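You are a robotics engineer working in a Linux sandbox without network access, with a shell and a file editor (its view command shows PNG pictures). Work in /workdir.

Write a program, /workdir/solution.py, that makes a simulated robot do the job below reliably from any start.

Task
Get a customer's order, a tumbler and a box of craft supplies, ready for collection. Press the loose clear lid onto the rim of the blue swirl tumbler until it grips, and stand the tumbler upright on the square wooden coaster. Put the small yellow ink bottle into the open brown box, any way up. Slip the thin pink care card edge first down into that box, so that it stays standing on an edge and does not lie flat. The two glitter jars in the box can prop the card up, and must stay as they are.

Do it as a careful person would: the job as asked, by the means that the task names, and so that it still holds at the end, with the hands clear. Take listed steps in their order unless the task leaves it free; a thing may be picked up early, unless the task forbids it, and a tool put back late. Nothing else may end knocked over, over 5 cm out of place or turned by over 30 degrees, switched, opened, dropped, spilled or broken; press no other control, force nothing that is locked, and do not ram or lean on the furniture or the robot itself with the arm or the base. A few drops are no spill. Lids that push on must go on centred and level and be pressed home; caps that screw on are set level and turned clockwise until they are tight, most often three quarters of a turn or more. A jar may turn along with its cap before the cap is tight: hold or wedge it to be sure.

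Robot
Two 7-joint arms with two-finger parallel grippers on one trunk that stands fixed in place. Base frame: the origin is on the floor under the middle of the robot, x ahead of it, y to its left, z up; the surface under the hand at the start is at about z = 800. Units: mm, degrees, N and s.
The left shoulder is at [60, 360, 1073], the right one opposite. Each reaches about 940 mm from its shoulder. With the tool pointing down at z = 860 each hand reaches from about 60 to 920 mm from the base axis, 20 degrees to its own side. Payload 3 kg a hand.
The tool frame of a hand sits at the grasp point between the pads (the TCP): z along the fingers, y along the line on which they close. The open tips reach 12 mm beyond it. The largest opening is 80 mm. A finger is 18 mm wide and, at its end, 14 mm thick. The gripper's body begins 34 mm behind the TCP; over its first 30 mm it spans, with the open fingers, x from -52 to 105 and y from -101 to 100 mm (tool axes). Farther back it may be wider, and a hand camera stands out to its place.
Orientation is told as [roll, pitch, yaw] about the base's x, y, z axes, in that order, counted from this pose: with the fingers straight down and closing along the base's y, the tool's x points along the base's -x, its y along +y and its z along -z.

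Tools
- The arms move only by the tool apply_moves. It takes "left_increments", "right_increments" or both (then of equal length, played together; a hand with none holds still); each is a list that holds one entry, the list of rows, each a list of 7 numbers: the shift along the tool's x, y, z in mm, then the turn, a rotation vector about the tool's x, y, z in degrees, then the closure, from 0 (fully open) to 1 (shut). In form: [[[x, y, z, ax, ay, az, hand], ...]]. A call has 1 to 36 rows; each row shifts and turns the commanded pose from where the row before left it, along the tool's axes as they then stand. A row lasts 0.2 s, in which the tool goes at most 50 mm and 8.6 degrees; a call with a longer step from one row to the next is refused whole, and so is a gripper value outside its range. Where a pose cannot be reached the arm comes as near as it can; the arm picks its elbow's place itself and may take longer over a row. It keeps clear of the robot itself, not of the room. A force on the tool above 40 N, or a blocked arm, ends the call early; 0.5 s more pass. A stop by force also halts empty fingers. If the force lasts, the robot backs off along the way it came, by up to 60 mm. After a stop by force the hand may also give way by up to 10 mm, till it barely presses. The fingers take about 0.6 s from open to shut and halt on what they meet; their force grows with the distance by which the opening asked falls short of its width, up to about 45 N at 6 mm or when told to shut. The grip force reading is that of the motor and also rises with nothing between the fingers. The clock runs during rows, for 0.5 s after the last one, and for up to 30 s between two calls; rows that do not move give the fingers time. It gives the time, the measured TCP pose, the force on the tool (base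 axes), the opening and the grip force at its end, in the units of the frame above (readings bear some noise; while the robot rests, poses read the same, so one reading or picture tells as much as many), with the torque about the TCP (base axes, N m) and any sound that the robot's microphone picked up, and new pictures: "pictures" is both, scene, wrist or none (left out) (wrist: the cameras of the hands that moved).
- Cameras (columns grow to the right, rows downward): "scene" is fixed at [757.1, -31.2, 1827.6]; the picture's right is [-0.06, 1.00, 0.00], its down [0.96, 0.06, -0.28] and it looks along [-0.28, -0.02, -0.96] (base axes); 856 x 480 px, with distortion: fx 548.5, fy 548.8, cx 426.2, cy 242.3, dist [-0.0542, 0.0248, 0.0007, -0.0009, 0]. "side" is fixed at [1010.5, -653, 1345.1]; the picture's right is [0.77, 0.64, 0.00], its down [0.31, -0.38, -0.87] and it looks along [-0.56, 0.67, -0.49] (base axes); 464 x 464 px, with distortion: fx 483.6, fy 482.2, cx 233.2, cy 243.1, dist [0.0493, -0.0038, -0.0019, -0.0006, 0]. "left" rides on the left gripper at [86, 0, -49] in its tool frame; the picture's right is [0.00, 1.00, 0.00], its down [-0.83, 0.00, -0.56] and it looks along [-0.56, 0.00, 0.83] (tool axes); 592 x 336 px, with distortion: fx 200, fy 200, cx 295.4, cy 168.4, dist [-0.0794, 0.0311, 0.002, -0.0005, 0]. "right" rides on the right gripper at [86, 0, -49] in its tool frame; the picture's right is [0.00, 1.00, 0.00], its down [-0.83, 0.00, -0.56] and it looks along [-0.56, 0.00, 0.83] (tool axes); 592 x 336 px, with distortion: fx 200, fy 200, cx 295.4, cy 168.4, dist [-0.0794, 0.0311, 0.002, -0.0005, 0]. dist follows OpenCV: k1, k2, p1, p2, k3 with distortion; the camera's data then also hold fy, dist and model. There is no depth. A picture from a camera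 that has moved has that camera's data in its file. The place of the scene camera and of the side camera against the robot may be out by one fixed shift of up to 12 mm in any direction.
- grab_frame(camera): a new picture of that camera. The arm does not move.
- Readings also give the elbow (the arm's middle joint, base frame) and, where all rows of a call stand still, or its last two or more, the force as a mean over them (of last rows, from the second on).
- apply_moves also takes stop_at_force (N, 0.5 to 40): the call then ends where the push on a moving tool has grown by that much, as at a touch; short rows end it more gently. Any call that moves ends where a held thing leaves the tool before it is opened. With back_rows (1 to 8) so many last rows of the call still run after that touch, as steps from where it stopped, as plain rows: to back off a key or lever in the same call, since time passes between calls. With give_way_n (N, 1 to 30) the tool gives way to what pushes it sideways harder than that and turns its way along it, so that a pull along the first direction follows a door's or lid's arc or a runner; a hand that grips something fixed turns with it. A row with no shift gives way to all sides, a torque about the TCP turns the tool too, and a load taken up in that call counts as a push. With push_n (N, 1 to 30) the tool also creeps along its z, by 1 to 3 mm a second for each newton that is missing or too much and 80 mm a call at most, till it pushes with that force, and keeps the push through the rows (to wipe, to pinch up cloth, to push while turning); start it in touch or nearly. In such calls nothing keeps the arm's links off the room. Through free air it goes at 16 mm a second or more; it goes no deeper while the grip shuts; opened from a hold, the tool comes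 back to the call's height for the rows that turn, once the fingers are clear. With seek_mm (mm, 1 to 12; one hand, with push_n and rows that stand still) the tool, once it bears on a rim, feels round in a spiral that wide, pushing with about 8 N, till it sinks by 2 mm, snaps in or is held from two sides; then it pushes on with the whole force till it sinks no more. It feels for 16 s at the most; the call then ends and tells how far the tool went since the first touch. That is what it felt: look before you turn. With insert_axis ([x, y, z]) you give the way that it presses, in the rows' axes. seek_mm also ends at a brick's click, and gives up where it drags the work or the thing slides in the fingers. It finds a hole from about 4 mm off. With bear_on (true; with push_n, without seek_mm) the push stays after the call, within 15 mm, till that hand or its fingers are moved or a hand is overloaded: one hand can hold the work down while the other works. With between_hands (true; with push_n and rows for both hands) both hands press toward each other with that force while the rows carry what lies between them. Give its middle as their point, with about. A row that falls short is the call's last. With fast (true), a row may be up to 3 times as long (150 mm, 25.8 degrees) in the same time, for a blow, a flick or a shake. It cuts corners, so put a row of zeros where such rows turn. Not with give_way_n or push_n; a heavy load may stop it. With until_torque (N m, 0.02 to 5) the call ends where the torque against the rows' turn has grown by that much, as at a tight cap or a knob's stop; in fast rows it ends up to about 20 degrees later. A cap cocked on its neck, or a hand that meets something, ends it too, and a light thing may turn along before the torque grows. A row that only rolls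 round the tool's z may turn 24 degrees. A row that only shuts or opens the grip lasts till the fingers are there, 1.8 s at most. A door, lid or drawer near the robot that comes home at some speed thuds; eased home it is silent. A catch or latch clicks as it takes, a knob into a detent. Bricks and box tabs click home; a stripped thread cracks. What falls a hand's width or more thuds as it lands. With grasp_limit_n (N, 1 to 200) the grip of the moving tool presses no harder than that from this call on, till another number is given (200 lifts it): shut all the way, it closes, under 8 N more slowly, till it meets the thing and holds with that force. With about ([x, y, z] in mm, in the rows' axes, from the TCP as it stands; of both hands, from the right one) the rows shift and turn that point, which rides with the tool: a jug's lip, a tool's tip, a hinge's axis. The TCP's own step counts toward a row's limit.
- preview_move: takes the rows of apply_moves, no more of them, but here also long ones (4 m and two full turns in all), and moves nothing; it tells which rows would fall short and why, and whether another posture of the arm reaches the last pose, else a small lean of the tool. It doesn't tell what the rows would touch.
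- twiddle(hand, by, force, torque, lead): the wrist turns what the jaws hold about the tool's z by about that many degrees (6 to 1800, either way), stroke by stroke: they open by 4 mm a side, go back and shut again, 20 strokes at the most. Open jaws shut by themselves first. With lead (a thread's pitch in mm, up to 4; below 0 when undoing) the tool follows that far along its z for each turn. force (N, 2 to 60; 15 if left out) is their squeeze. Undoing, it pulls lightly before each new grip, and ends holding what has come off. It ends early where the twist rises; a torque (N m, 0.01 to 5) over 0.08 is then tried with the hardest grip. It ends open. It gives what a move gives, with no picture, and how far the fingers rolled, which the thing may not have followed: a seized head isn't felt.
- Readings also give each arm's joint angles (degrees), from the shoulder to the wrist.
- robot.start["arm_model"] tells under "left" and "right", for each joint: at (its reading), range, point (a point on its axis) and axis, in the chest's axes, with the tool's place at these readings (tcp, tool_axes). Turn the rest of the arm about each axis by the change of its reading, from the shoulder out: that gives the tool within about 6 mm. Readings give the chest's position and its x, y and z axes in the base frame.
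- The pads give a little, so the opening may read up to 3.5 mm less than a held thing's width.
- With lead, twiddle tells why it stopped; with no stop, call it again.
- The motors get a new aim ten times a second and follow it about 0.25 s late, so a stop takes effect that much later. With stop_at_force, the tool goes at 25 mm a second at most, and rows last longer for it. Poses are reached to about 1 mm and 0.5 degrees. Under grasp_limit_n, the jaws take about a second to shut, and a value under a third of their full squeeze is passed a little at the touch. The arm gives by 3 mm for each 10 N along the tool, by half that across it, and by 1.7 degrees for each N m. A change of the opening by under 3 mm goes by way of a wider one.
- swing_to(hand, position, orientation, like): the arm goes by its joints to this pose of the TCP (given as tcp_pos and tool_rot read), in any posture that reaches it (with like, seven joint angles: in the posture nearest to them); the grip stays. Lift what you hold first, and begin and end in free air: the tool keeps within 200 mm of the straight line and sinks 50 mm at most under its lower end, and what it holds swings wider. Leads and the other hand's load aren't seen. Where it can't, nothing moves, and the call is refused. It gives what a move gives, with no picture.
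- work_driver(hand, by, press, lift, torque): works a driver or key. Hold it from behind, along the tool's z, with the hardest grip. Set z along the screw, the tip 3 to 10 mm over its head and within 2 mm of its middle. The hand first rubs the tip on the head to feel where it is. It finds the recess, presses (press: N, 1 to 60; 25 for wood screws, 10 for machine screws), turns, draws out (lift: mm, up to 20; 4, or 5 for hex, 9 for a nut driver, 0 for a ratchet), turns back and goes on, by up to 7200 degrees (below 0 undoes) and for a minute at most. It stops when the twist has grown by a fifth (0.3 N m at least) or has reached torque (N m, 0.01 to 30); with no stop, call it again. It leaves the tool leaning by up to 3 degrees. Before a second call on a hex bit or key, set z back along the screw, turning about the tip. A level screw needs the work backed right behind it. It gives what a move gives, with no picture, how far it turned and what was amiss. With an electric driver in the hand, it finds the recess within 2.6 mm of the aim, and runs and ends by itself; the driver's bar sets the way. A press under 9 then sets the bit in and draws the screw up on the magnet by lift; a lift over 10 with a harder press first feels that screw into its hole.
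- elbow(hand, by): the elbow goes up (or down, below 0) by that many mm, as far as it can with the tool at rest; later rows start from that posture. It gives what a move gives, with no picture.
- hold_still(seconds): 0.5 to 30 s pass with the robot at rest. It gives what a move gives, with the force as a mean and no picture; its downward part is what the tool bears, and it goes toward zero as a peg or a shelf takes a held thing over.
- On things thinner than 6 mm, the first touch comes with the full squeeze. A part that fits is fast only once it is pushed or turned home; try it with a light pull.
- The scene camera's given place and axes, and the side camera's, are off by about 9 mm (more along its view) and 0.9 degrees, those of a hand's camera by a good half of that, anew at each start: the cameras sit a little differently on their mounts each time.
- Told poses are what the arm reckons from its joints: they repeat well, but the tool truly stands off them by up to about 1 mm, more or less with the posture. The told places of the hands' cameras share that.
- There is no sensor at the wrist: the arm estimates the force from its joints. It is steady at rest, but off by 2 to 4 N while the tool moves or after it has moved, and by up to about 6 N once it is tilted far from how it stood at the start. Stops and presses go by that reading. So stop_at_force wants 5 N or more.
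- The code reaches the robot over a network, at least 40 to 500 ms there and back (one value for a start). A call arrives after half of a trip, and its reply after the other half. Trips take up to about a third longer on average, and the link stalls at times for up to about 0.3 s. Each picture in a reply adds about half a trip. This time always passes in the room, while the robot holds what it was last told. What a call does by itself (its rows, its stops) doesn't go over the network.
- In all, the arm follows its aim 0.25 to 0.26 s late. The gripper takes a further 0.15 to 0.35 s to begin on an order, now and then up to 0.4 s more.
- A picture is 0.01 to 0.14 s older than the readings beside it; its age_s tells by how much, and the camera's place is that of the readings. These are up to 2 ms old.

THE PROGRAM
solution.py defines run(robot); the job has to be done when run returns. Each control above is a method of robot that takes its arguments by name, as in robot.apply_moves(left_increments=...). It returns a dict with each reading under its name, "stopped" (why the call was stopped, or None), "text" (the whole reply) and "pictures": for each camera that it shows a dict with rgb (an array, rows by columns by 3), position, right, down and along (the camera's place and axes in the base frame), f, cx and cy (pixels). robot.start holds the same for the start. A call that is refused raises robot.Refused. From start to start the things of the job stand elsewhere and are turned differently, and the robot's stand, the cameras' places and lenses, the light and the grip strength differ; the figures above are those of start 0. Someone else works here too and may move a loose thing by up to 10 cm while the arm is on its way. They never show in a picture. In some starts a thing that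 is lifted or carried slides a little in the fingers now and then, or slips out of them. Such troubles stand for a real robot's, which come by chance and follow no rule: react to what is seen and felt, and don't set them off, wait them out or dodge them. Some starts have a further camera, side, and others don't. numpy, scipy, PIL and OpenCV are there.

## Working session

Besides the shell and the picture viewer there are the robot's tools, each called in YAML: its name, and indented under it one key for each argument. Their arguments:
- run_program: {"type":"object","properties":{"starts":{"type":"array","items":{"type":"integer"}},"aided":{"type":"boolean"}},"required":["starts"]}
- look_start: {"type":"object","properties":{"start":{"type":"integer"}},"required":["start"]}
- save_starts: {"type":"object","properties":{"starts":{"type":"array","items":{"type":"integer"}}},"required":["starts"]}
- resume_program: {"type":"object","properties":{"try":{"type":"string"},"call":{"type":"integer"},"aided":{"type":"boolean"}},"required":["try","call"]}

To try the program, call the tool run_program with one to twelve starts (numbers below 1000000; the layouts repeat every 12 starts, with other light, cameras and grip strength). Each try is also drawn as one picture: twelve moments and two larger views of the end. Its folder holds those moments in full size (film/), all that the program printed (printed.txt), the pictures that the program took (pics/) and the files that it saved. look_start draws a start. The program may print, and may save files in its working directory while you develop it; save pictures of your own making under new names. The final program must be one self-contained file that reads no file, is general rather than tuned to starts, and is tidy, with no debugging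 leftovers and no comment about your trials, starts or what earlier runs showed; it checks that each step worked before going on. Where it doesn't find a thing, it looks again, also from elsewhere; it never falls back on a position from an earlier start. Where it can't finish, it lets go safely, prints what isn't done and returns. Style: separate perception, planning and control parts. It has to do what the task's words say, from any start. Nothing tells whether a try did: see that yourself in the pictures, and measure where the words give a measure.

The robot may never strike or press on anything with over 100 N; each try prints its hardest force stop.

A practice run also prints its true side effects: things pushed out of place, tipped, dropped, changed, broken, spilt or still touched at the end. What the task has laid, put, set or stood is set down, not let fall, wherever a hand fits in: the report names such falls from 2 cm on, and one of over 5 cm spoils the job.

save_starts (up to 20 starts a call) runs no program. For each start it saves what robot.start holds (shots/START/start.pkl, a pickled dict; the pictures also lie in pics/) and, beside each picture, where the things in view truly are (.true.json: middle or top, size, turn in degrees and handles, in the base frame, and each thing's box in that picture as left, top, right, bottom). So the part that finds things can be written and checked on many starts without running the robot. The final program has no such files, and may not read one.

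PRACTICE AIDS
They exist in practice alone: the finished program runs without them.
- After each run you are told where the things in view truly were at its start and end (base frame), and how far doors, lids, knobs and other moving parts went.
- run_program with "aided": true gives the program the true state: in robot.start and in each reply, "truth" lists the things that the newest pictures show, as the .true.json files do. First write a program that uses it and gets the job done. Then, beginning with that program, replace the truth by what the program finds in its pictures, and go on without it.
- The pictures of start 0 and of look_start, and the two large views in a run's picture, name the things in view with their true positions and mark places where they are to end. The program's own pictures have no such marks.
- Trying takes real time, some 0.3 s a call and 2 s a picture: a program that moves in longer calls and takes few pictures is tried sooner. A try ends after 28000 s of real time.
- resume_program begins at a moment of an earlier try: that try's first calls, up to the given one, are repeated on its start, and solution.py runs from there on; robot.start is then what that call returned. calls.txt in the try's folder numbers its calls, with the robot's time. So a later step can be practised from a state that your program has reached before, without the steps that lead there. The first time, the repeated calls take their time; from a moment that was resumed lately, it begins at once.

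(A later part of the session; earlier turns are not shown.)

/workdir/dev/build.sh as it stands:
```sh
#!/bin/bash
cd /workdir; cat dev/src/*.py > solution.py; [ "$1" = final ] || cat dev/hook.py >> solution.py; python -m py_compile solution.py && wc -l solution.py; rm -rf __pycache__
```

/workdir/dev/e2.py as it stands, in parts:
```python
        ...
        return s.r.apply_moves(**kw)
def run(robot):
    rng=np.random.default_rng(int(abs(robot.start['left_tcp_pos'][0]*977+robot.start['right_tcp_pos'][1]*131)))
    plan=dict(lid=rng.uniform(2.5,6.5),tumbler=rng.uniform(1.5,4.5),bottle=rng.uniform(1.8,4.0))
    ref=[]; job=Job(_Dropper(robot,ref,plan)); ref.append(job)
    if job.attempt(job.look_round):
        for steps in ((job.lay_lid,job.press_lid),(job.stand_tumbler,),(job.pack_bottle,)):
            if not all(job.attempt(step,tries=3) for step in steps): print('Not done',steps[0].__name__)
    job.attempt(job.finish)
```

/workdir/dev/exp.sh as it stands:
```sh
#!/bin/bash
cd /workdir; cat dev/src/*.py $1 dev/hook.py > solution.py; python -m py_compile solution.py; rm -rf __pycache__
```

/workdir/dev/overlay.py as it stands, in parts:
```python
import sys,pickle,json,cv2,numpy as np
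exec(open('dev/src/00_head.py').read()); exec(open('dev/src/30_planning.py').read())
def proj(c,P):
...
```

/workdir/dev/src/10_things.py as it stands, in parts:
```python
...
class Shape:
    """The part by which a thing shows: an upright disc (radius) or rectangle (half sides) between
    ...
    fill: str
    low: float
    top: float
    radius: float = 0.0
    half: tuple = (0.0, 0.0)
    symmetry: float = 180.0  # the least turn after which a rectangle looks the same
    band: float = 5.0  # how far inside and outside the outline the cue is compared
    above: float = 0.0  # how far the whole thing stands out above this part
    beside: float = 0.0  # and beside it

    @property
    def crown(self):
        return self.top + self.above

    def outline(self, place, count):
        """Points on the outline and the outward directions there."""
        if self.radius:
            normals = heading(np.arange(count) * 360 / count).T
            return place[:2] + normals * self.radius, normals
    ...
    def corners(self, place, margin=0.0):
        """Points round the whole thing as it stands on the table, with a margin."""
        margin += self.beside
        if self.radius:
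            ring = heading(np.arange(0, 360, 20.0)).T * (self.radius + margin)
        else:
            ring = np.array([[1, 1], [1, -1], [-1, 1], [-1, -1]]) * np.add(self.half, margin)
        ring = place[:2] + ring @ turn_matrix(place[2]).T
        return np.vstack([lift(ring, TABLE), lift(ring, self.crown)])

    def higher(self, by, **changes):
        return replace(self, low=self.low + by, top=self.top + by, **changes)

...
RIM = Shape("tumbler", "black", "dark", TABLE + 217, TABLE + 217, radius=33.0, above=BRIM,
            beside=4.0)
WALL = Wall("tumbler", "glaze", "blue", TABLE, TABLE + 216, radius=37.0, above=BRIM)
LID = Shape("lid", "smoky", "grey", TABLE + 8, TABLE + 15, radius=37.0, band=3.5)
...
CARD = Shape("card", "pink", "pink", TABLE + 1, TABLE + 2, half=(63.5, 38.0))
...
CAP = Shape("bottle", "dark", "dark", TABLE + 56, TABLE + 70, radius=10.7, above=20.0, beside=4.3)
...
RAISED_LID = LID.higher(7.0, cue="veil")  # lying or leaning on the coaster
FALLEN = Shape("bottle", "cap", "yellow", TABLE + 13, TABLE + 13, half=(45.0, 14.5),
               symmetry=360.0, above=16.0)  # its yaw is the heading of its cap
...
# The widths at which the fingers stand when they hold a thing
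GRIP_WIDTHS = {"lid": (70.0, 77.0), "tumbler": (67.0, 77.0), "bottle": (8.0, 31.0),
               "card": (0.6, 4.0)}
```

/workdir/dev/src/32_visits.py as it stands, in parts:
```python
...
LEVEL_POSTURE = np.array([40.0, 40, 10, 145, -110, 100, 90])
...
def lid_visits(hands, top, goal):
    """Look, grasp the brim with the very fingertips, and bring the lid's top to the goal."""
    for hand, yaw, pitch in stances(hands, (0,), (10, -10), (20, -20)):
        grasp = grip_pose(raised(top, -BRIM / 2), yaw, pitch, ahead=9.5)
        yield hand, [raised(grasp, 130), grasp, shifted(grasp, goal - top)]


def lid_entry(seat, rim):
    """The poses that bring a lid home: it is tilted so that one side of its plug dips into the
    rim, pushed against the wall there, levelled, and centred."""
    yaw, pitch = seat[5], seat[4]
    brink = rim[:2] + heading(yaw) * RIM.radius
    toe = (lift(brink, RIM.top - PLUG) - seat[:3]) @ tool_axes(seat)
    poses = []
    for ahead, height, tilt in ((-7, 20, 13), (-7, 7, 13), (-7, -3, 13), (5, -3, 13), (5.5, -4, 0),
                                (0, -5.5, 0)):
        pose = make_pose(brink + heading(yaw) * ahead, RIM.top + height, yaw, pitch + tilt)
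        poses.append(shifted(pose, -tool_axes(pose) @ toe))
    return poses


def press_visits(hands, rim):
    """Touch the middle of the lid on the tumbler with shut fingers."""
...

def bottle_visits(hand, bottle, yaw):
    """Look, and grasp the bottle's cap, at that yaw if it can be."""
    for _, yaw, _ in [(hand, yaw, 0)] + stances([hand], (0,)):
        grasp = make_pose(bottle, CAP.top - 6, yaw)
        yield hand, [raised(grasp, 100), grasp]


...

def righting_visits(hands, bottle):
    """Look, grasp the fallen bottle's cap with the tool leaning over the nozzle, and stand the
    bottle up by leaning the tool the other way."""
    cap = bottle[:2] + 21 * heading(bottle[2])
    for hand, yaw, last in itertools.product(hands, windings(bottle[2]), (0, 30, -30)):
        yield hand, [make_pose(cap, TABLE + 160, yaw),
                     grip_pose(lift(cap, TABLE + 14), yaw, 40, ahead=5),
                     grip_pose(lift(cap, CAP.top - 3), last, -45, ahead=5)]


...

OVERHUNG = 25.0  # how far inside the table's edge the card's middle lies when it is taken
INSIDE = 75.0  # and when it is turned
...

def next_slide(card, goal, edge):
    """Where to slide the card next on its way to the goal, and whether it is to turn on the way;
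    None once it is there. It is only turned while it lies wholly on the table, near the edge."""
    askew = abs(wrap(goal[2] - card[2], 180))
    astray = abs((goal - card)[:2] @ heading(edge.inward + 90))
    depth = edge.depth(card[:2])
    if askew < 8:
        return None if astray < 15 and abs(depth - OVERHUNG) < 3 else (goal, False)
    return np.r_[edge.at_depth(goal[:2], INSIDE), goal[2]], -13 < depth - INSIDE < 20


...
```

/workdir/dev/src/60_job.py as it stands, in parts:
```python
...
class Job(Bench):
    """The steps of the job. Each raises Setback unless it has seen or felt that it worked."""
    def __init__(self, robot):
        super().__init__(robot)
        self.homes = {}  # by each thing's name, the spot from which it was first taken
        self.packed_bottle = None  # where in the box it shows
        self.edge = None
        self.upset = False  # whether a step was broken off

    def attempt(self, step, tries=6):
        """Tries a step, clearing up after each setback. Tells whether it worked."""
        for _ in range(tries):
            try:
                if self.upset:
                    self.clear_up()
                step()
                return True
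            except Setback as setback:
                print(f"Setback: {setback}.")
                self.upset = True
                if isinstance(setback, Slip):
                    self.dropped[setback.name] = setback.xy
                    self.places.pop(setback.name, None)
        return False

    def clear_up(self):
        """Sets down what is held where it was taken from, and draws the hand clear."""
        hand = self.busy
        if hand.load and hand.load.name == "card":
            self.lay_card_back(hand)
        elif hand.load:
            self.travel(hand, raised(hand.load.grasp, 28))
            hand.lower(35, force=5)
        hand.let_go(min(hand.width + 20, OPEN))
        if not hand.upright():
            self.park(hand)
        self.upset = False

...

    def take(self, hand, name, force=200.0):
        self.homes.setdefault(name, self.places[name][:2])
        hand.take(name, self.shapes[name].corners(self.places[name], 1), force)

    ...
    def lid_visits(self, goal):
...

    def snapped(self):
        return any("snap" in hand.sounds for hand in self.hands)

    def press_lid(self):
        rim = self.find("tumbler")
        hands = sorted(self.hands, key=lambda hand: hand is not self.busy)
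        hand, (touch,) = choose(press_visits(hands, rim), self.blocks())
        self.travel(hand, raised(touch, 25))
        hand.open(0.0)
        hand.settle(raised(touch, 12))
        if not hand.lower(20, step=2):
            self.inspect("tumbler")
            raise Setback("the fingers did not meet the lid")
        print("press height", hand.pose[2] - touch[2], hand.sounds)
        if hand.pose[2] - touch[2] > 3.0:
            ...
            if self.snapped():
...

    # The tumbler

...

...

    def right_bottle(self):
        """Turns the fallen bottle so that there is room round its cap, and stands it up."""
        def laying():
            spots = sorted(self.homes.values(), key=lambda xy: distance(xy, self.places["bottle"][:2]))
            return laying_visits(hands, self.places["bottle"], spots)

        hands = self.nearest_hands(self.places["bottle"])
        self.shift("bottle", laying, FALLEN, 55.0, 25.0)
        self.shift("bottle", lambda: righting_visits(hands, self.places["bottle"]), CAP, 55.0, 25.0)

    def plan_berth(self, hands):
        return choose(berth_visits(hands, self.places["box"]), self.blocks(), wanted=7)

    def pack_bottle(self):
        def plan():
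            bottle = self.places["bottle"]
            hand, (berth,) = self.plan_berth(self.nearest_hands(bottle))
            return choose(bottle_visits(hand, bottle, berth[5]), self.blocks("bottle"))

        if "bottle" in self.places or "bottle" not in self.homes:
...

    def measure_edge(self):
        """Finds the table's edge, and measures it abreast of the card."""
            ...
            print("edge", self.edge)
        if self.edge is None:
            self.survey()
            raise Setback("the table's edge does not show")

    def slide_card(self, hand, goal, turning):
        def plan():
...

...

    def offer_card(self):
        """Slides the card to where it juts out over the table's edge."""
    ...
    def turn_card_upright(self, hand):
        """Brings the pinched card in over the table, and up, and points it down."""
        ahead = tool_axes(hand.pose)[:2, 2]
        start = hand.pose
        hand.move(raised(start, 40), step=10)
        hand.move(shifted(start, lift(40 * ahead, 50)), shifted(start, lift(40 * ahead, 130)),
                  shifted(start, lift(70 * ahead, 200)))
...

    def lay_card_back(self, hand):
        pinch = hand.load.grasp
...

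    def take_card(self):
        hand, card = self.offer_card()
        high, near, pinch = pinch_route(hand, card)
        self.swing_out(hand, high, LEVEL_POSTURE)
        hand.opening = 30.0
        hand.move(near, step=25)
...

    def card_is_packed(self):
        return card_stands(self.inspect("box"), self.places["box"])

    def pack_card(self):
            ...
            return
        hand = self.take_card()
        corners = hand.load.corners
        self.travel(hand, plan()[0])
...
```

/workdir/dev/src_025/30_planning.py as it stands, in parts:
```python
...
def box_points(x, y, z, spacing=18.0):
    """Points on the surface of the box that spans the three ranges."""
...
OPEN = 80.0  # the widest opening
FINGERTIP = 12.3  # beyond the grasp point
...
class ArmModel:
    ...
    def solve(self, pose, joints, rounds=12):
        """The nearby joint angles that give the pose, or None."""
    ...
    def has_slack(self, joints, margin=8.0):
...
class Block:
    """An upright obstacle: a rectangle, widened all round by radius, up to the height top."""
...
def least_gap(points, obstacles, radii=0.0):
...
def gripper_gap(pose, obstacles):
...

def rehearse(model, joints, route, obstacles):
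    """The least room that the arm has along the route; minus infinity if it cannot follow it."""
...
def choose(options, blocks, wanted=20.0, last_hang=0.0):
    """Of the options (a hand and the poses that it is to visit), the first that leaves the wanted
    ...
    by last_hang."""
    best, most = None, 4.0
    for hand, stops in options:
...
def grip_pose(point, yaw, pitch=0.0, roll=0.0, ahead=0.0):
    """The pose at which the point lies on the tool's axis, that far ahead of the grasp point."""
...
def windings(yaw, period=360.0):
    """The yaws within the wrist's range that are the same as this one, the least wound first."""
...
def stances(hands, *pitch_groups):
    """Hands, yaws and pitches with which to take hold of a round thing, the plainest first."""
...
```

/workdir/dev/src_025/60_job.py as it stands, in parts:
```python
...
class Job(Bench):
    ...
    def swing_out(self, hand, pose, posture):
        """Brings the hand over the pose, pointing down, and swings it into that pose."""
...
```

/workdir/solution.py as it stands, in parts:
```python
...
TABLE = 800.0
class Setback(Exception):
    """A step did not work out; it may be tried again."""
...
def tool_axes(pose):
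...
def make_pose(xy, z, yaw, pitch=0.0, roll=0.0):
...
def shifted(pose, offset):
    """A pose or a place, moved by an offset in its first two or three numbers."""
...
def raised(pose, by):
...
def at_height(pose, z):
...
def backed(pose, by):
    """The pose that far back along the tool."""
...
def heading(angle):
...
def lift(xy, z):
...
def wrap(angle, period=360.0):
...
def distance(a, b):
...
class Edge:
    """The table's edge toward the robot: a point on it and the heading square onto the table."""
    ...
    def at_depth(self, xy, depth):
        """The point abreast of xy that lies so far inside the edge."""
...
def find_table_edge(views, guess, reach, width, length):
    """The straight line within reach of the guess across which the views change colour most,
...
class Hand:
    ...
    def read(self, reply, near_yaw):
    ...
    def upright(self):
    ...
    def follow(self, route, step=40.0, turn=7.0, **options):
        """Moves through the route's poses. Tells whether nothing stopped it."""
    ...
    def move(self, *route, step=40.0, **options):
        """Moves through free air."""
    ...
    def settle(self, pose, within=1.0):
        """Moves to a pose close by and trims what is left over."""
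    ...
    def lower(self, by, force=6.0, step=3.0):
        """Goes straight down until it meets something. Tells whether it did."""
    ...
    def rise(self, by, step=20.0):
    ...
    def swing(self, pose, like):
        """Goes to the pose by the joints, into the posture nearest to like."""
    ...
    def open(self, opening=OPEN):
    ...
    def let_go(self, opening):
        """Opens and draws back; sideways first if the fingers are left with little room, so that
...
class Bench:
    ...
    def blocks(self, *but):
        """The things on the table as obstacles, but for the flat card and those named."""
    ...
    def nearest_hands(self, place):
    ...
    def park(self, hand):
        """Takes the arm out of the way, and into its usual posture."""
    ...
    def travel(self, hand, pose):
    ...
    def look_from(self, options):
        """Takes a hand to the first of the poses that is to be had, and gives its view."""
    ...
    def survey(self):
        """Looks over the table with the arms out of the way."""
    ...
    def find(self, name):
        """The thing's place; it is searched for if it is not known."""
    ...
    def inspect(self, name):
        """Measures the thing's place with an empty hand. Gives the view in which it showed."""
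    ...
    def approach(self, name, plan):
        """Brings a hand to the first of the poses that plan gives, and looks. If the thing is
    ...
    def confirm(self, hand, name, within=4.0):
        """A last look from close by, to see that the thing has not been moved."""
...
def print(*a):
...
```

View /workdir/dev/m.png

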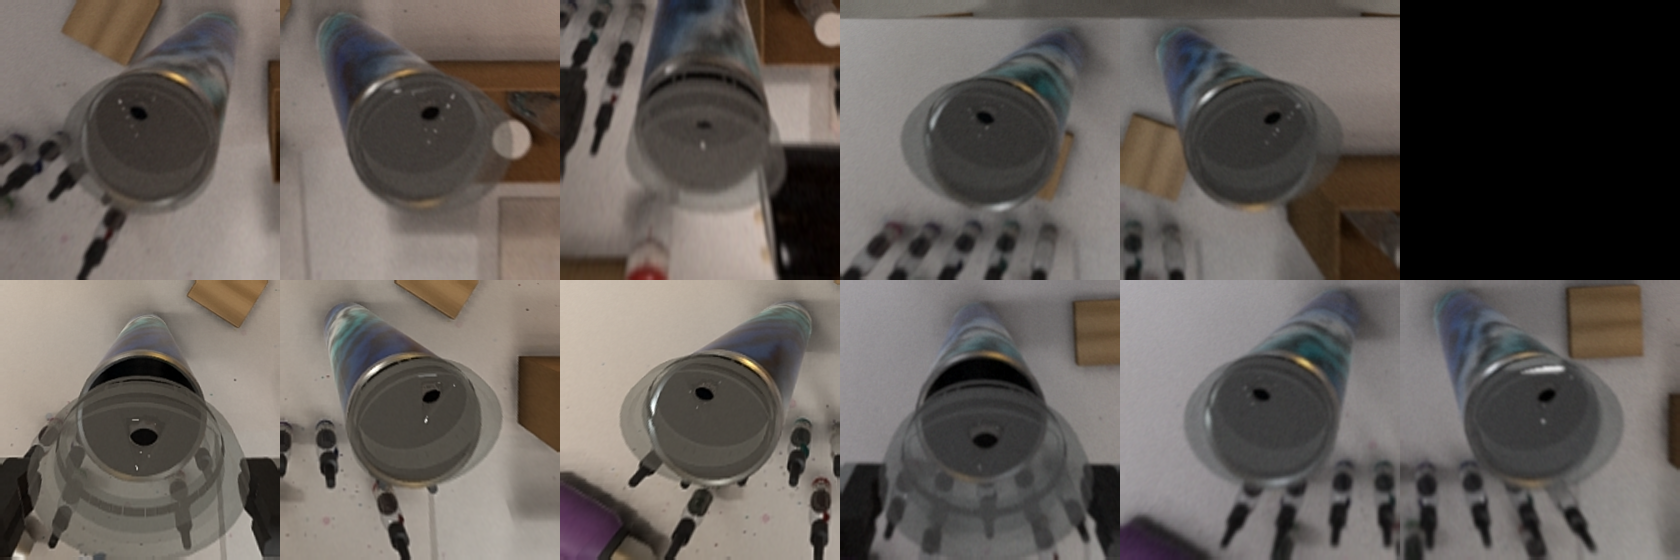

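```bash
cd /workdir/dev
python - <<'E'
def sub(f,a,b):
    s=open('src/'+f).read(); assert s.count(a)==1,(f,a,s.count(a))
    open('src/'+f,'w').write(s.replace(a,b))
def cut(f,a,b,new):
    s=open('src/'+f).read(); i=s.index(a); j=s.index(b,i)
    open('src/'+f,'w').write(s[:i]+new+s[j:])
sub('10_things.py','''    beside: float = 0.0  # and beside it
''','''    beside: float = 0.0  # and beside it
    foot: float = TABLE  # the height on which it stands
''')
sub('10_things.py','"""Points round the whole thing as it stands on the table, with a margin."""','"""Points round the whole thing, with a margin."""')
sub('10_things.py','lift(ring, TABLE), lift(ring, self.crown)','lift(ring, self.foot), lift(ring, self.crown)')
sub('10_things.py','return replace(self, low=self.low + by, top=self.top + by, **changes)','return replace(self, low=self.low + by, top=self.top + by, foot=self.foot + by, **changes)')
sub('10_things.py','''FALLEN = Shape(''','''ASKEW_LID = LID.higher(211.0)  # on the rim
FALLEN = Shape(''')
sub('10_things.py','''GRIP_WIDTHS = {"lid": (70.0, 77.0), "tumbler": (67.0, 77.0), "bottle": (8.0, 31.0),
               "card": (0.6, 4.0)}
''','''GRIP_WIDTHS = {"lid": (10.0, 77.0), "tumbler": (67.0, 77.0), "bottle": (8.0, 31.0),
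               "card": (0.6, 4.0)}
BRIM_GRIP = 69.5  # a lid that is held narrower than this is not held by its brim
''')
sub('30_planning.py','best, most = None, 4.0','best, most = None, 3.0')
sub('30_planning.py','''def rehearse(''','''def finger_gap(pose, opening, obstacles):
    fingers = box_points((-9, 9), (-opening / 2 - 24, opening / 2 + 24), (-20, FINGERTIP))
    return least_gap(fingers @ tool_axes(pose).T + pose[:3], obstacles)


def rehearse(''')
sub('32_visits.py','in stances(hands, (0,), (10, -10), (20, -20)):','in stances(hands, (0,), (10, -10), (20, -20), (35,)):')
cut('32_visits.py','def bottle_visits','def righting_visits','''def bottle_visits(hand, bottle, yaw, blocks):
    """Look, and grasp the bottle's cap, at that yaw if it can be."""
    for _, yaw, _ in [(hand, yaw, 0)] + stances([hand], (0,)):
        grasp = make_pose(bottle, CAP.top - 6, yaw)
        if finger_gap(grasp, 50, blocks) > 3:
            yield hand, [raised(grasp, 100), grasp]


def laying_visits(hands, bottle, spots):
    """Look, grasp the fallen bottle from above, and lay it down on a free spot with its cap
    toward the robot."""
    yaws = windings(bottle[2], 180)
    for along, spot, hand, yaw in itertools.product((-18, -34, 19), spots, hands, yaws):
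        grasp = make_pose(bottle[:2] + along * heading(bottle[2]), TABLE + 16, yaw)
        for last in windings(yaw + 180 - bottle[2]):
            yield hand, [raised(grasp, 140), grasp, make_pose(spot + [20 - along, 0], grasp[2], last)]


''')
cut('32_visits.py','OVERHUNG = 25.0','def next_slide','''# How far inside the table's edge a thing's middle lies when it is pinched there, and how far
# ahead of the grasp point it then is
OVERHUNG = {CARD: 25.0, LID: 10.0}
PINCH_AHEAD = {CARD: 49.5, LID: 29.0}
INSIDE = 75.0  # how far inside the edge the card is turned


def pinch_route(hand, shape, place):
    """The way by which a hand on its side comes to pinch a thing that overhangs the table."""
    pinch = grip_pose(lift(place[:2], (TABLE + shape.top) / 2), place[2] - 90 * hand.outward,
                      roll=90 * hand.outward, ahead=PINCH_AHEAD[shape])
    return [raised(backed(pinch, 50), 150), backed(pinch, 50), pinch]


def rolled_over(pose):
    """The pose of a hand on its side after half a turn about the tool's axis."""
    return make_pose(pose, pose[2], wrap(pose[5] + 180), roll=-pose[3])


def plan_pinch(hands, shape, xy, edge, blocks):
    """The hand that is to pinch the thing, and the thing's place at the table's edge for that."""
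    table = Block(edge.point + heading(edge.inward) * 1000, TABLE, (1000, 2000), yaw=edge.inward)
    abreast = edge.at_depth(xy, OVERHUNG[shape])
    asides = sorted(range(-420, 421, 30), key=abs)
    for hand, aside, slant in itertools.product(hands, asides, (20, 28, 12)):
        place = np.r_[abreast + heading(edge.inward + 90) * aside,
                      edge.inward + slant * hand.outward]
        route = pinch_route(hand, shape, place)
        last = [route[-1]] + [rolled_over(route[-1])] * (shape is LID)
        if (not 100 < place[1] * hand.outward < 320
                or min(gripper_gap(pose, [table]) for pose in last) < 8
                or least_gap(shape.corners(place), blocks) < 15):
            continue
        joints = hand.model.solve(route[0], LEVEL_POSTURE, rounds=40)
        if hand.model.has_slack(joints, 12) and rehearse(hand.model, joints, route, blocks) > 25:
            return hand, place
    raise Setback(f"there is no room at the table's edge to take the {shape.name}")


''')
sub('32_visits.py','abs(depth - OVERHUNG) < 3','abs(depth - OVERHUNG[CARD]) < 3')
sub('32_visits.py','''def lid_entry(''','''def closing_along(options, stop, angle):
    """Those options in which the fingers close along that heading at the given stop."""
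    return (option for option in options if abs(wrap(option[1][stop][5] + 90 - angle, 180)) < 10)


def lid_entry(''')

J='60_job.py'
sub(J,'''        self.packed_bottle = None''','''        self.lid_on = False  # whether the lid is thought to lie on the tumbler
        self.packed_bottle = None''')
sub(J,'''                if isinstance(setback, Slip):
                    self.dropped[setback.name] = setback.xy
                    self.places.pop(setback.name, None)
        return False
''','''                if isinstance(setback, Slip):
                    self.note_drop(setback.name, setback.xy)
        return False

    def note_drop(self, name, xy):
        self.dropped[name] = xy
        self.places.pop(name, None)
        if name == "lid":
            self.shapes[name] = LID
            self.lid_on = distance(xy, self.places["tumbler"][:2]) < 100
''')
sub(J,'''        if hand.load and hand.load.name == "card":
            self.lay_card_back(hand)
''','''        if hand.load and abs(hand.load.grasp[3]) > 45:
            self.lay_on_edge(hand, hand.load.grasp)
''')
cut(J,'    def take(self, hand, name','    def snapped','''    # Ways of taking things and setting them down

    def take(self, hand, name, force=200.0):
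        self.homes.setdefault(name, self.places[name][:2])
        hand.take(name, self.shapes[name].corners(self.places[name], 1), force)

    def come_down_round(self, hand, grasp):
        """Tells whether the open fingers got down to the grasp without meeting anything."""
        hand.settle(raised(grasp, 22), within=0.4)
        if hand.lower(hand.pose[2] - grasp[2], force=8):
            return False
        hand.settle(grasp, within=0.4)
        return True

    def pick_up(self, name, plan, opening=OPEN, force=200.0):
        """Looks at a low thing, takes it and lifts it a little. Gives the hand and the last pose
        of the plan."""
        hand, stops = self.approach(name, plan)
        hand.open(opening)
        hand.settle(raised(stops[1], 46))
        if self.shapes[name] in (LID, CAP) and name not in self.dropped:
            self.confirm(hand, name)
        if not self.come_down_round(hand, stops[1]):
            raise Setback(f"the fingers came down on the {name}")
        self.take(hand, name, force)
        hand.rise(20, step=10)
        return hand, stops[-1]

    def set_down(self, hand, goal, shape, opening=OPEN):
        """Sets the load down on the table, where it is to show by that shape."""
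        self.travel(hand, raised(goal, 25))
        hand.lower(35, force=5)
        xy = goal[:2] + (tool_axes(goal) @ hand.load.corners.mean(axis=0))[:2]
        self.shapes[shape.name] = shape
        self.places[shape.name] = np.r_[xy, 180.0 * (shape is FALLEN)]
        hand.let_go(opening)

    def measure_edge(self, xy):
        """Finds the table's edge, and measures it abreast of that spot."""
        rough = find_table_edge(self.survey_views, Edge(np.array([400.0, 0.0]), 0.0), 130, 12, 900)
        self.edge = None
        if rough is not None:
            over = rough.at_depth(xy, 95)
            view = self.look_from((hand, [make_pose(over, TABLE + z, rough.inward, 25)])
                                  for hand in self.nearest_hands(xy) for z in (160, 280))
            self.edge = find_table_edge([view], Edge(rough.at_depth(xy, 0), rough.inward), 30, 4, 400)
            print("edge", self.edge)
        if self.edge is None:
            self.survey()
            raise Setback("the table's edge does not show")

    def pinch(self, hand, shape, place):
        """Takes a flat thing by the part that juts out over the table's edge."""
        high, near, pinch = pinch_route(hand, shape, place)
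        self.swing_out(hand, high, LEVEL_POSTURE)
        hand.opening = 28.0 + shape.top - TABLE
        hand.move(near, step=25)
        hand.settle(near)
        hand.move(pinch, step=5, stop_at_force=8)
        hand.take(shape.name, replace(shape, above=4.0).corners(place) - [0, 0, 2])
        hand.rise(40, step=10)

    def lay_on_edge(self, hand, pinch):
        if hand.upright():
            self.swing_out(hand, raised(backed(pinch, -40), 190), LEVEL_POSTURE)
        hand.move(at_height(pinch, hand.pose[2]), raised(pinch, 20), step=20)
        hand.settle(raised(pinch, 10))
        hand.move(raised(pinch, 2), step=3)

    # The lid

    def plan_lid(self, goal, stop=None, closing=None):
        """The way to bring the lid's top to the goal; if a stop is given, the fingers close along
        that heading there."""
        top = lift(self.places["lid"][:2], self.shapes["lid"].top)
        options = lid_visits(self.nearest_hands(goal), top, goal)
        if stop is not None:
            options = closing_along(options, stop, closing)
        return choose(options, self.blocks("lid"), wanted=12)

    def feel_lid_home(self, closings):
        """Takes the lid where it is known to lie but does not show well, trying the fingers along
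        one heading after the other, and lays it where it first lay."""
        for closing in closings:
            hand, (_, grasp, home) = self.plan_lid(lift(self.homes["lid"], LID.top), 1, closing)
            self.travel(hand, raised(grasp, 40))
            if self.come_down_round(hand, grasp):
                self.take(hand, "lid")
                hand.rise(20, step=5)
                return self.set_down(hand, home, LID)
            hand.rise(40)
        raise Setback("the fingers do not get round the lid")

    def turn_lid_over(self):
        """Lays the lid over the table's edge, pinches it there, and rolls it over."""
        self.measure_edge(self.homes["lid"])
        pincher, place = plan_pinch(self.nearest_hands(self.homes["lid"]), LID, self.homes["lid"],
                                    self.edge, self.blocks("lid"))
        hand, goal = self.pick_up("lid", lambda: self.plan_lid(lift(place[:2], LID.top), 2,
                                                               self.edge.inward))
        self.set_down(hand, goal, LID)
        self.pinch(pincher, LID, place)
        high, _, pinch = pinch_route(pincher, LID, place)
        pincher.move(high, step=20)
        pincher.swing(rolled_over(high), pincher.joints - [0, 0, 0, 0, 0, 0, 180])
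        self.lay_on_edge(pincher, rolled_over(pinch))
        pincher.let_go(45.0)
        self.park(pincher)
        self.places["lid"] = place * [1, 1, 0]
        self.feel_lid_home(self.edge.inward + np.array([0, 90]))

    def retrieve_lid(self):
        """Brings a lid that has dropped back to where it first lay, the right way up."""
        hand, goal = self.pick_up("lid", lambda: self.plan_lid(lift(self.homes["lid"], LID.top)))
        upside_down = hand.width < BRIM_GRIP
        self.set_down(hand, goal, LID)
        if upside_down:
            self.turn_lid_over()
        del self.dropped["lid"]

    def take_lid(self):
        def plan():
            return self.plan_lid(lift(self.places["tumbler"][:2], RIM.crown))

        def plan_rim():
            hand, (_, _, seat) = plan()
            return hand, [raised(seat, 45), seat]

        self.shapes["tumbler"] = RIM
        for name in ("box", "lid"):
            self.inspect(name)
        if "lid" in self.dropped:
            self.retrieve_lid()
        self.inspect("tumbler")
        self.approach("tumbler", plan_rim)
        hand, _ = self.pick_up("lid", plan)
        if hand.width < BRIM_GRIP:
            self.dropped["lid"] = self.places["lid"][:2]
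            raise Setback("the lid is not held by its brim")
        return hand

    def lay_lid(self):
        hand = self.take_lid()
        grasp, rim = hand.load.grasp, self.places["tumbler"]
        middle = (lift(self.places["lid"][:2], LID.top) - grasp[:3]) @ tool_axes(grasp) * [1, 0, 1]
        seat = make_pose(rim, RIM.crown, grasp[5], grasp[4])
        over, near, *way = lid_entry(shifted(seat, -tool_axes(seat) @ middle), rim)
        self.travel(hand, over)
        self.confirm(hand, "tumbler")
        for _ in range(3):
            hand.settle(near, within=0.7)
            hand.follow(way, step=1.5, turn=1.3, stop_at_force=7)
            print("seat", hand.pose - way[-1])
            if hand.pose[2] - way[-1][2] < 2.0 and abs(hand.pose[4] - way[-1][4]) < 1.5:
                break
            hand.rise(14, step=4)
        else:
            raise Setback("the lid does not go into the rim")
        hand.settle(way[-1], within=0.7)
        if not hand.lower(6, force=5, step=1):
            raise Setback("the tumbler is not under the lid")
        print("seated", hand.pose - way[-1], hand.sounds)
        hand.open()
        self.lid_on = True
        del self.places["lid"]
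        hand.rise(40)

''')
cut(J,'    def press_lid','    # The tumbler','''    def touch_lid(self):
        """Sets shut fingers on the middle of the lid. Gives the hand, and by how much the lid
        stands higher than one that lies in the rim."""
        self.shapes["tumbler"] = WALL
        rim = self.find("tumbler")
        hands = sorted(self.hands, key=lambda hand: hand is not self.busy)
        hand, (touch,) = choose(press_visits(hands, rim), self.blocks())
        self.travel(hand, raised(touch, 35))
        hand.open(0.0)
        hand.settle(raised(touch, 20))
        if not hand.lower(28, step=2):
            hand.rise(40)
            self.inspect("tumbler")
            self.lid_on = distance(self.places["tumbler"][:2], rim[:2]) > 15
            raise Setback("the fingers did not meet the lid")
        print("press height", hand.pose[2] - touch[2], hand.sounds)
        return hand, hand.pose[2] - touch[2]

    def close_tumbler(self):
        if not self.lid_on:
            self.lay_lid()
        hand, proud = self.touch_lid()
        if proud > 3.0:
            hand.rise(30, step=10)
            self.shapes["lid"], self.places["lid"] = ASKEW_LID, self.places["tumbler"]
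            self.feel_lid_home(hand.pose[5] + np.array([90, 0, 45, 135]))
            self.lid_on = False
            raise Setback("the lid lay askew on the rim")
        for deeper in (7, 3, 3):  # the arm gives, so the force grows with the depth
            hand.follow([raised(hand.pose, -deeper)] * 3, step=2)
            print("pressed", hand.force, hand.sounds)
            if self.snapped():
                break
        hand.follow([raised(hand.pose, 45)], step=10)
        if not self.snapped():
            raise Setback("the lid has not snapped home")
        self.places.pop("lid", None)

''')
cut(J,'    def right_bottle','    def plan_berth','''    def right_bottle(self):
        """Lays the fallen bottle where there is room round its cap, and stands it up there."""
        def laying():
            bottle = self.places["bottle"]
            spots = sorted(self.homes.values(), key=lambda xy: distance(xy, bottle[:2]))
            return choose(laying_visits(hands, bottle, spots), self.blocks("bottle"), wanted=12)

        def righting():
            return choose(righting_visits(hands, self.places["bottle"]), self.blocks("bottle"))

        hands = self.nearest_hands(self.places["bottle"])
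        for plan, shape in ((laying, FALLEN), (righting, CAP)):
            hand, goal = self.pick_up("bottle", plan, 55.0, 25.0)
            self.set_down(hand, goal, shape, 55.0)
        self.inspect("bottle")

''')
sub(J,'''            bottle = self.places["bottle"]
            hand, (berth,) = self.plan_berth(self.nearest_hands(bottle))
            return choose(bottle_visits(hand, bottle, berth[5]), self.blocks("bottle"))
''','''            bottle, blocks = self.places["bottle"], self.blocks("bottle")
            hand, (berth,) = self.plan_berth(self.nearest_hands(bottle))
            return choose(bottle_visits(hand, bottle, berth[5], blocks), blocks)
''')
sub(J,'self.places["box"]), self.blocks(), wanted=7)','self.places["box"]), self.blocks("bottle"), wanted=7)')
cut(J,'    def measure_edge(self):','    def slide_card','')
sub(J,'''        if self.edge is None:
            self.measure_edge()
        card = self.places["card"]
        hand, goal = plan_pinch(self.nearest_hands(card), card, self.edge, self.blocks())
''','''        xy = self.places["card"][:2]
        self.measure_edge(xy)
        hand, goal = plan_pinch(self.nearest_hands(xy), CARD, xy, self.edge, self.blocks())
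''')
sub(J,'''        ahead = tool_axes(hand.pose)[:2, 2]
        start = hand.pose
        hand.move(raised(start, 40), step=10)
''','''        start = hand.load.grasp
        ahead = tool_axes(start)[:2, 2]
''')
cut(J,'    def lay_card_back','    def card_is_packed','')
sub(J,'''        hand = self.take_card()
''','''        hand, card = self.offer_card()
        self.pinch(hand, CARD, card)
        self.turn_card_upright(hand)
''')
s=open('src/'+J).read(); i=s.index('def run(robot)')
open('src/'+J,'w').write(s[:i]+'''def run(robot):
    job = Job(robot)
    steps = {"pressing the lid onto the tumbler": job.close_tumbler,
             "standing the tumbler on the coaster": job.stand_tumbler,
             "putting the ink bottle into the box": job.pack_bottle,
             "slipping the card into the box": job.pack_card}
    ready = job.attempt(job.look_round)
    for name, step in steps.items():
        if not (ready and job.attempt(step)):
            print(f"Not done: {name}.")
    if not job.attempt(job.finish):
        print("Not done: drawing the hands clear.")
''')
s=open('e2.py').read()
s=s.replace('''        for steps in ((job.lay_lid,job.press_lid),(job.stand_tumbler,),(job.pack_bottle,)):
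            if not all(job.attempt(step,tries=3) for step in steps): print('Not done',steps[0].__name__)''','''        for step in (job.close_tumbler,job.pack_bottle):
            if not job.attempt(step,tries=4): print('Not done',step.__name__)''')
open('e2.py','w').write(s)
E
./exp.sh dev/e2.py; python -m pyflakes ../solution.py 2>/dev/null | head; sed -n 1,40p t_plan1.py
```

```text
from load import *
import time
class Fake:
    def __init__(s,k): s.start=pickle.load(open(f'/workdir/shots/{k}/start.pkl','rb'))
def put(h,p):
    for q in between(h.pose,p,60,20): h.joints=h.model.solve(q,h.joints,40)
    h.pose=p
def tr(name,f):
    t=time.time()
    try: h,st=f(); print('  ',name,h.side,' '.join(str(np.round(s).astype(int)) for s in st[-2:]),'%.1fs'%(time.time()-t))
    except Setback as e: print('  ',name,'FAIL',e,'%.1fs'%(time.time()-t))
for k in range(12):
    j=Job(Fake(k)); j.places={n:np.array(p,float) for n,p in LAY[k].items()}; P=j.places
    for h in j.hands: put(h,make_pose((420,450*h.outward),1200,0))
    print(k)
    for sh in (BOX,RIM,LID,COASTER,WALL,CAP,CARD):
        for turn,up in ((0,0),(45,100),(-45,100)):
            try:
                h,(p,)=choose(vantages(j.nearest_hands(P[sh.name]),sh,P[sh.name],turn,up),j.blocks())
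                if p[4] and turn==0: print('   vantage',sh.name,h.side,p)
            except Setback: print('   no vantage',sh.name,turn)
    tr('lid',lambda:choose(lid_visits(j.nearest_hands(P['tumbler']),P['lid'],P['tumbler']),j.blocks(),wanted=12))
    tr('tumb',lambda:choose(tumbler_visits(j.nearest_hands(P['coaster']),WALL,P['tumbler'],P['coaster']),j.blocks('tumbler'),wanted=15,last_hang=205))
```

```bash
cd /workdir && ls && ls dev dev/src && wc -l dev/src/*.py && cat build.sh exp.sh && cat dev/e2.py && cat dev/hook.py
```

```text
dev
pics
runs
shots
solution.py
start0
dev:
boxviews.py
build.sh
collect.py
data.py
e1.py
e2.py
exp.sh
hook.py
kin.py
lib0.py
list.py
load.py
m.png
m2.png
m3.png
mont.py
mounts.pkl
overlay.py
scenes0.png
scenes1.png
slides.py
src
src_025
src_old
t1.py
t2.py
t_body.py
t_bot.py
t_cal.py
t_col.py
t_edge.py
t_fit.py
t_lid.py
t_plan0.py
t_plan1.py
t_plan2.py
t_rim.py
t_side.py
t_side2.py
t_side3.py
t_sur.py
t_v.py
t_wall.py

dev/src:
00_head.py
10_things.py
20_view.py
22_fit.py
24_find.py
30_planning.py
32_visits.py
40_control.py
50_bench.py
60_job.py
  107 dev/src/00_head.py
  142 dev/src/10_things.py
   88 dev/src/20_view.py
  135 dev/src/22_fit.py
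  214 dev/src/24_find.py
  184 dev/src/30_planning.py
  199 dev/src/32_visits.py
  153 dev/src/40_control.py
  209 dev/src/50_bench.py
  501 dev/src/60_job.py
 1932 totalcat: build.sh: No such file or directory
cat: exp.sh: No such file or directory
```

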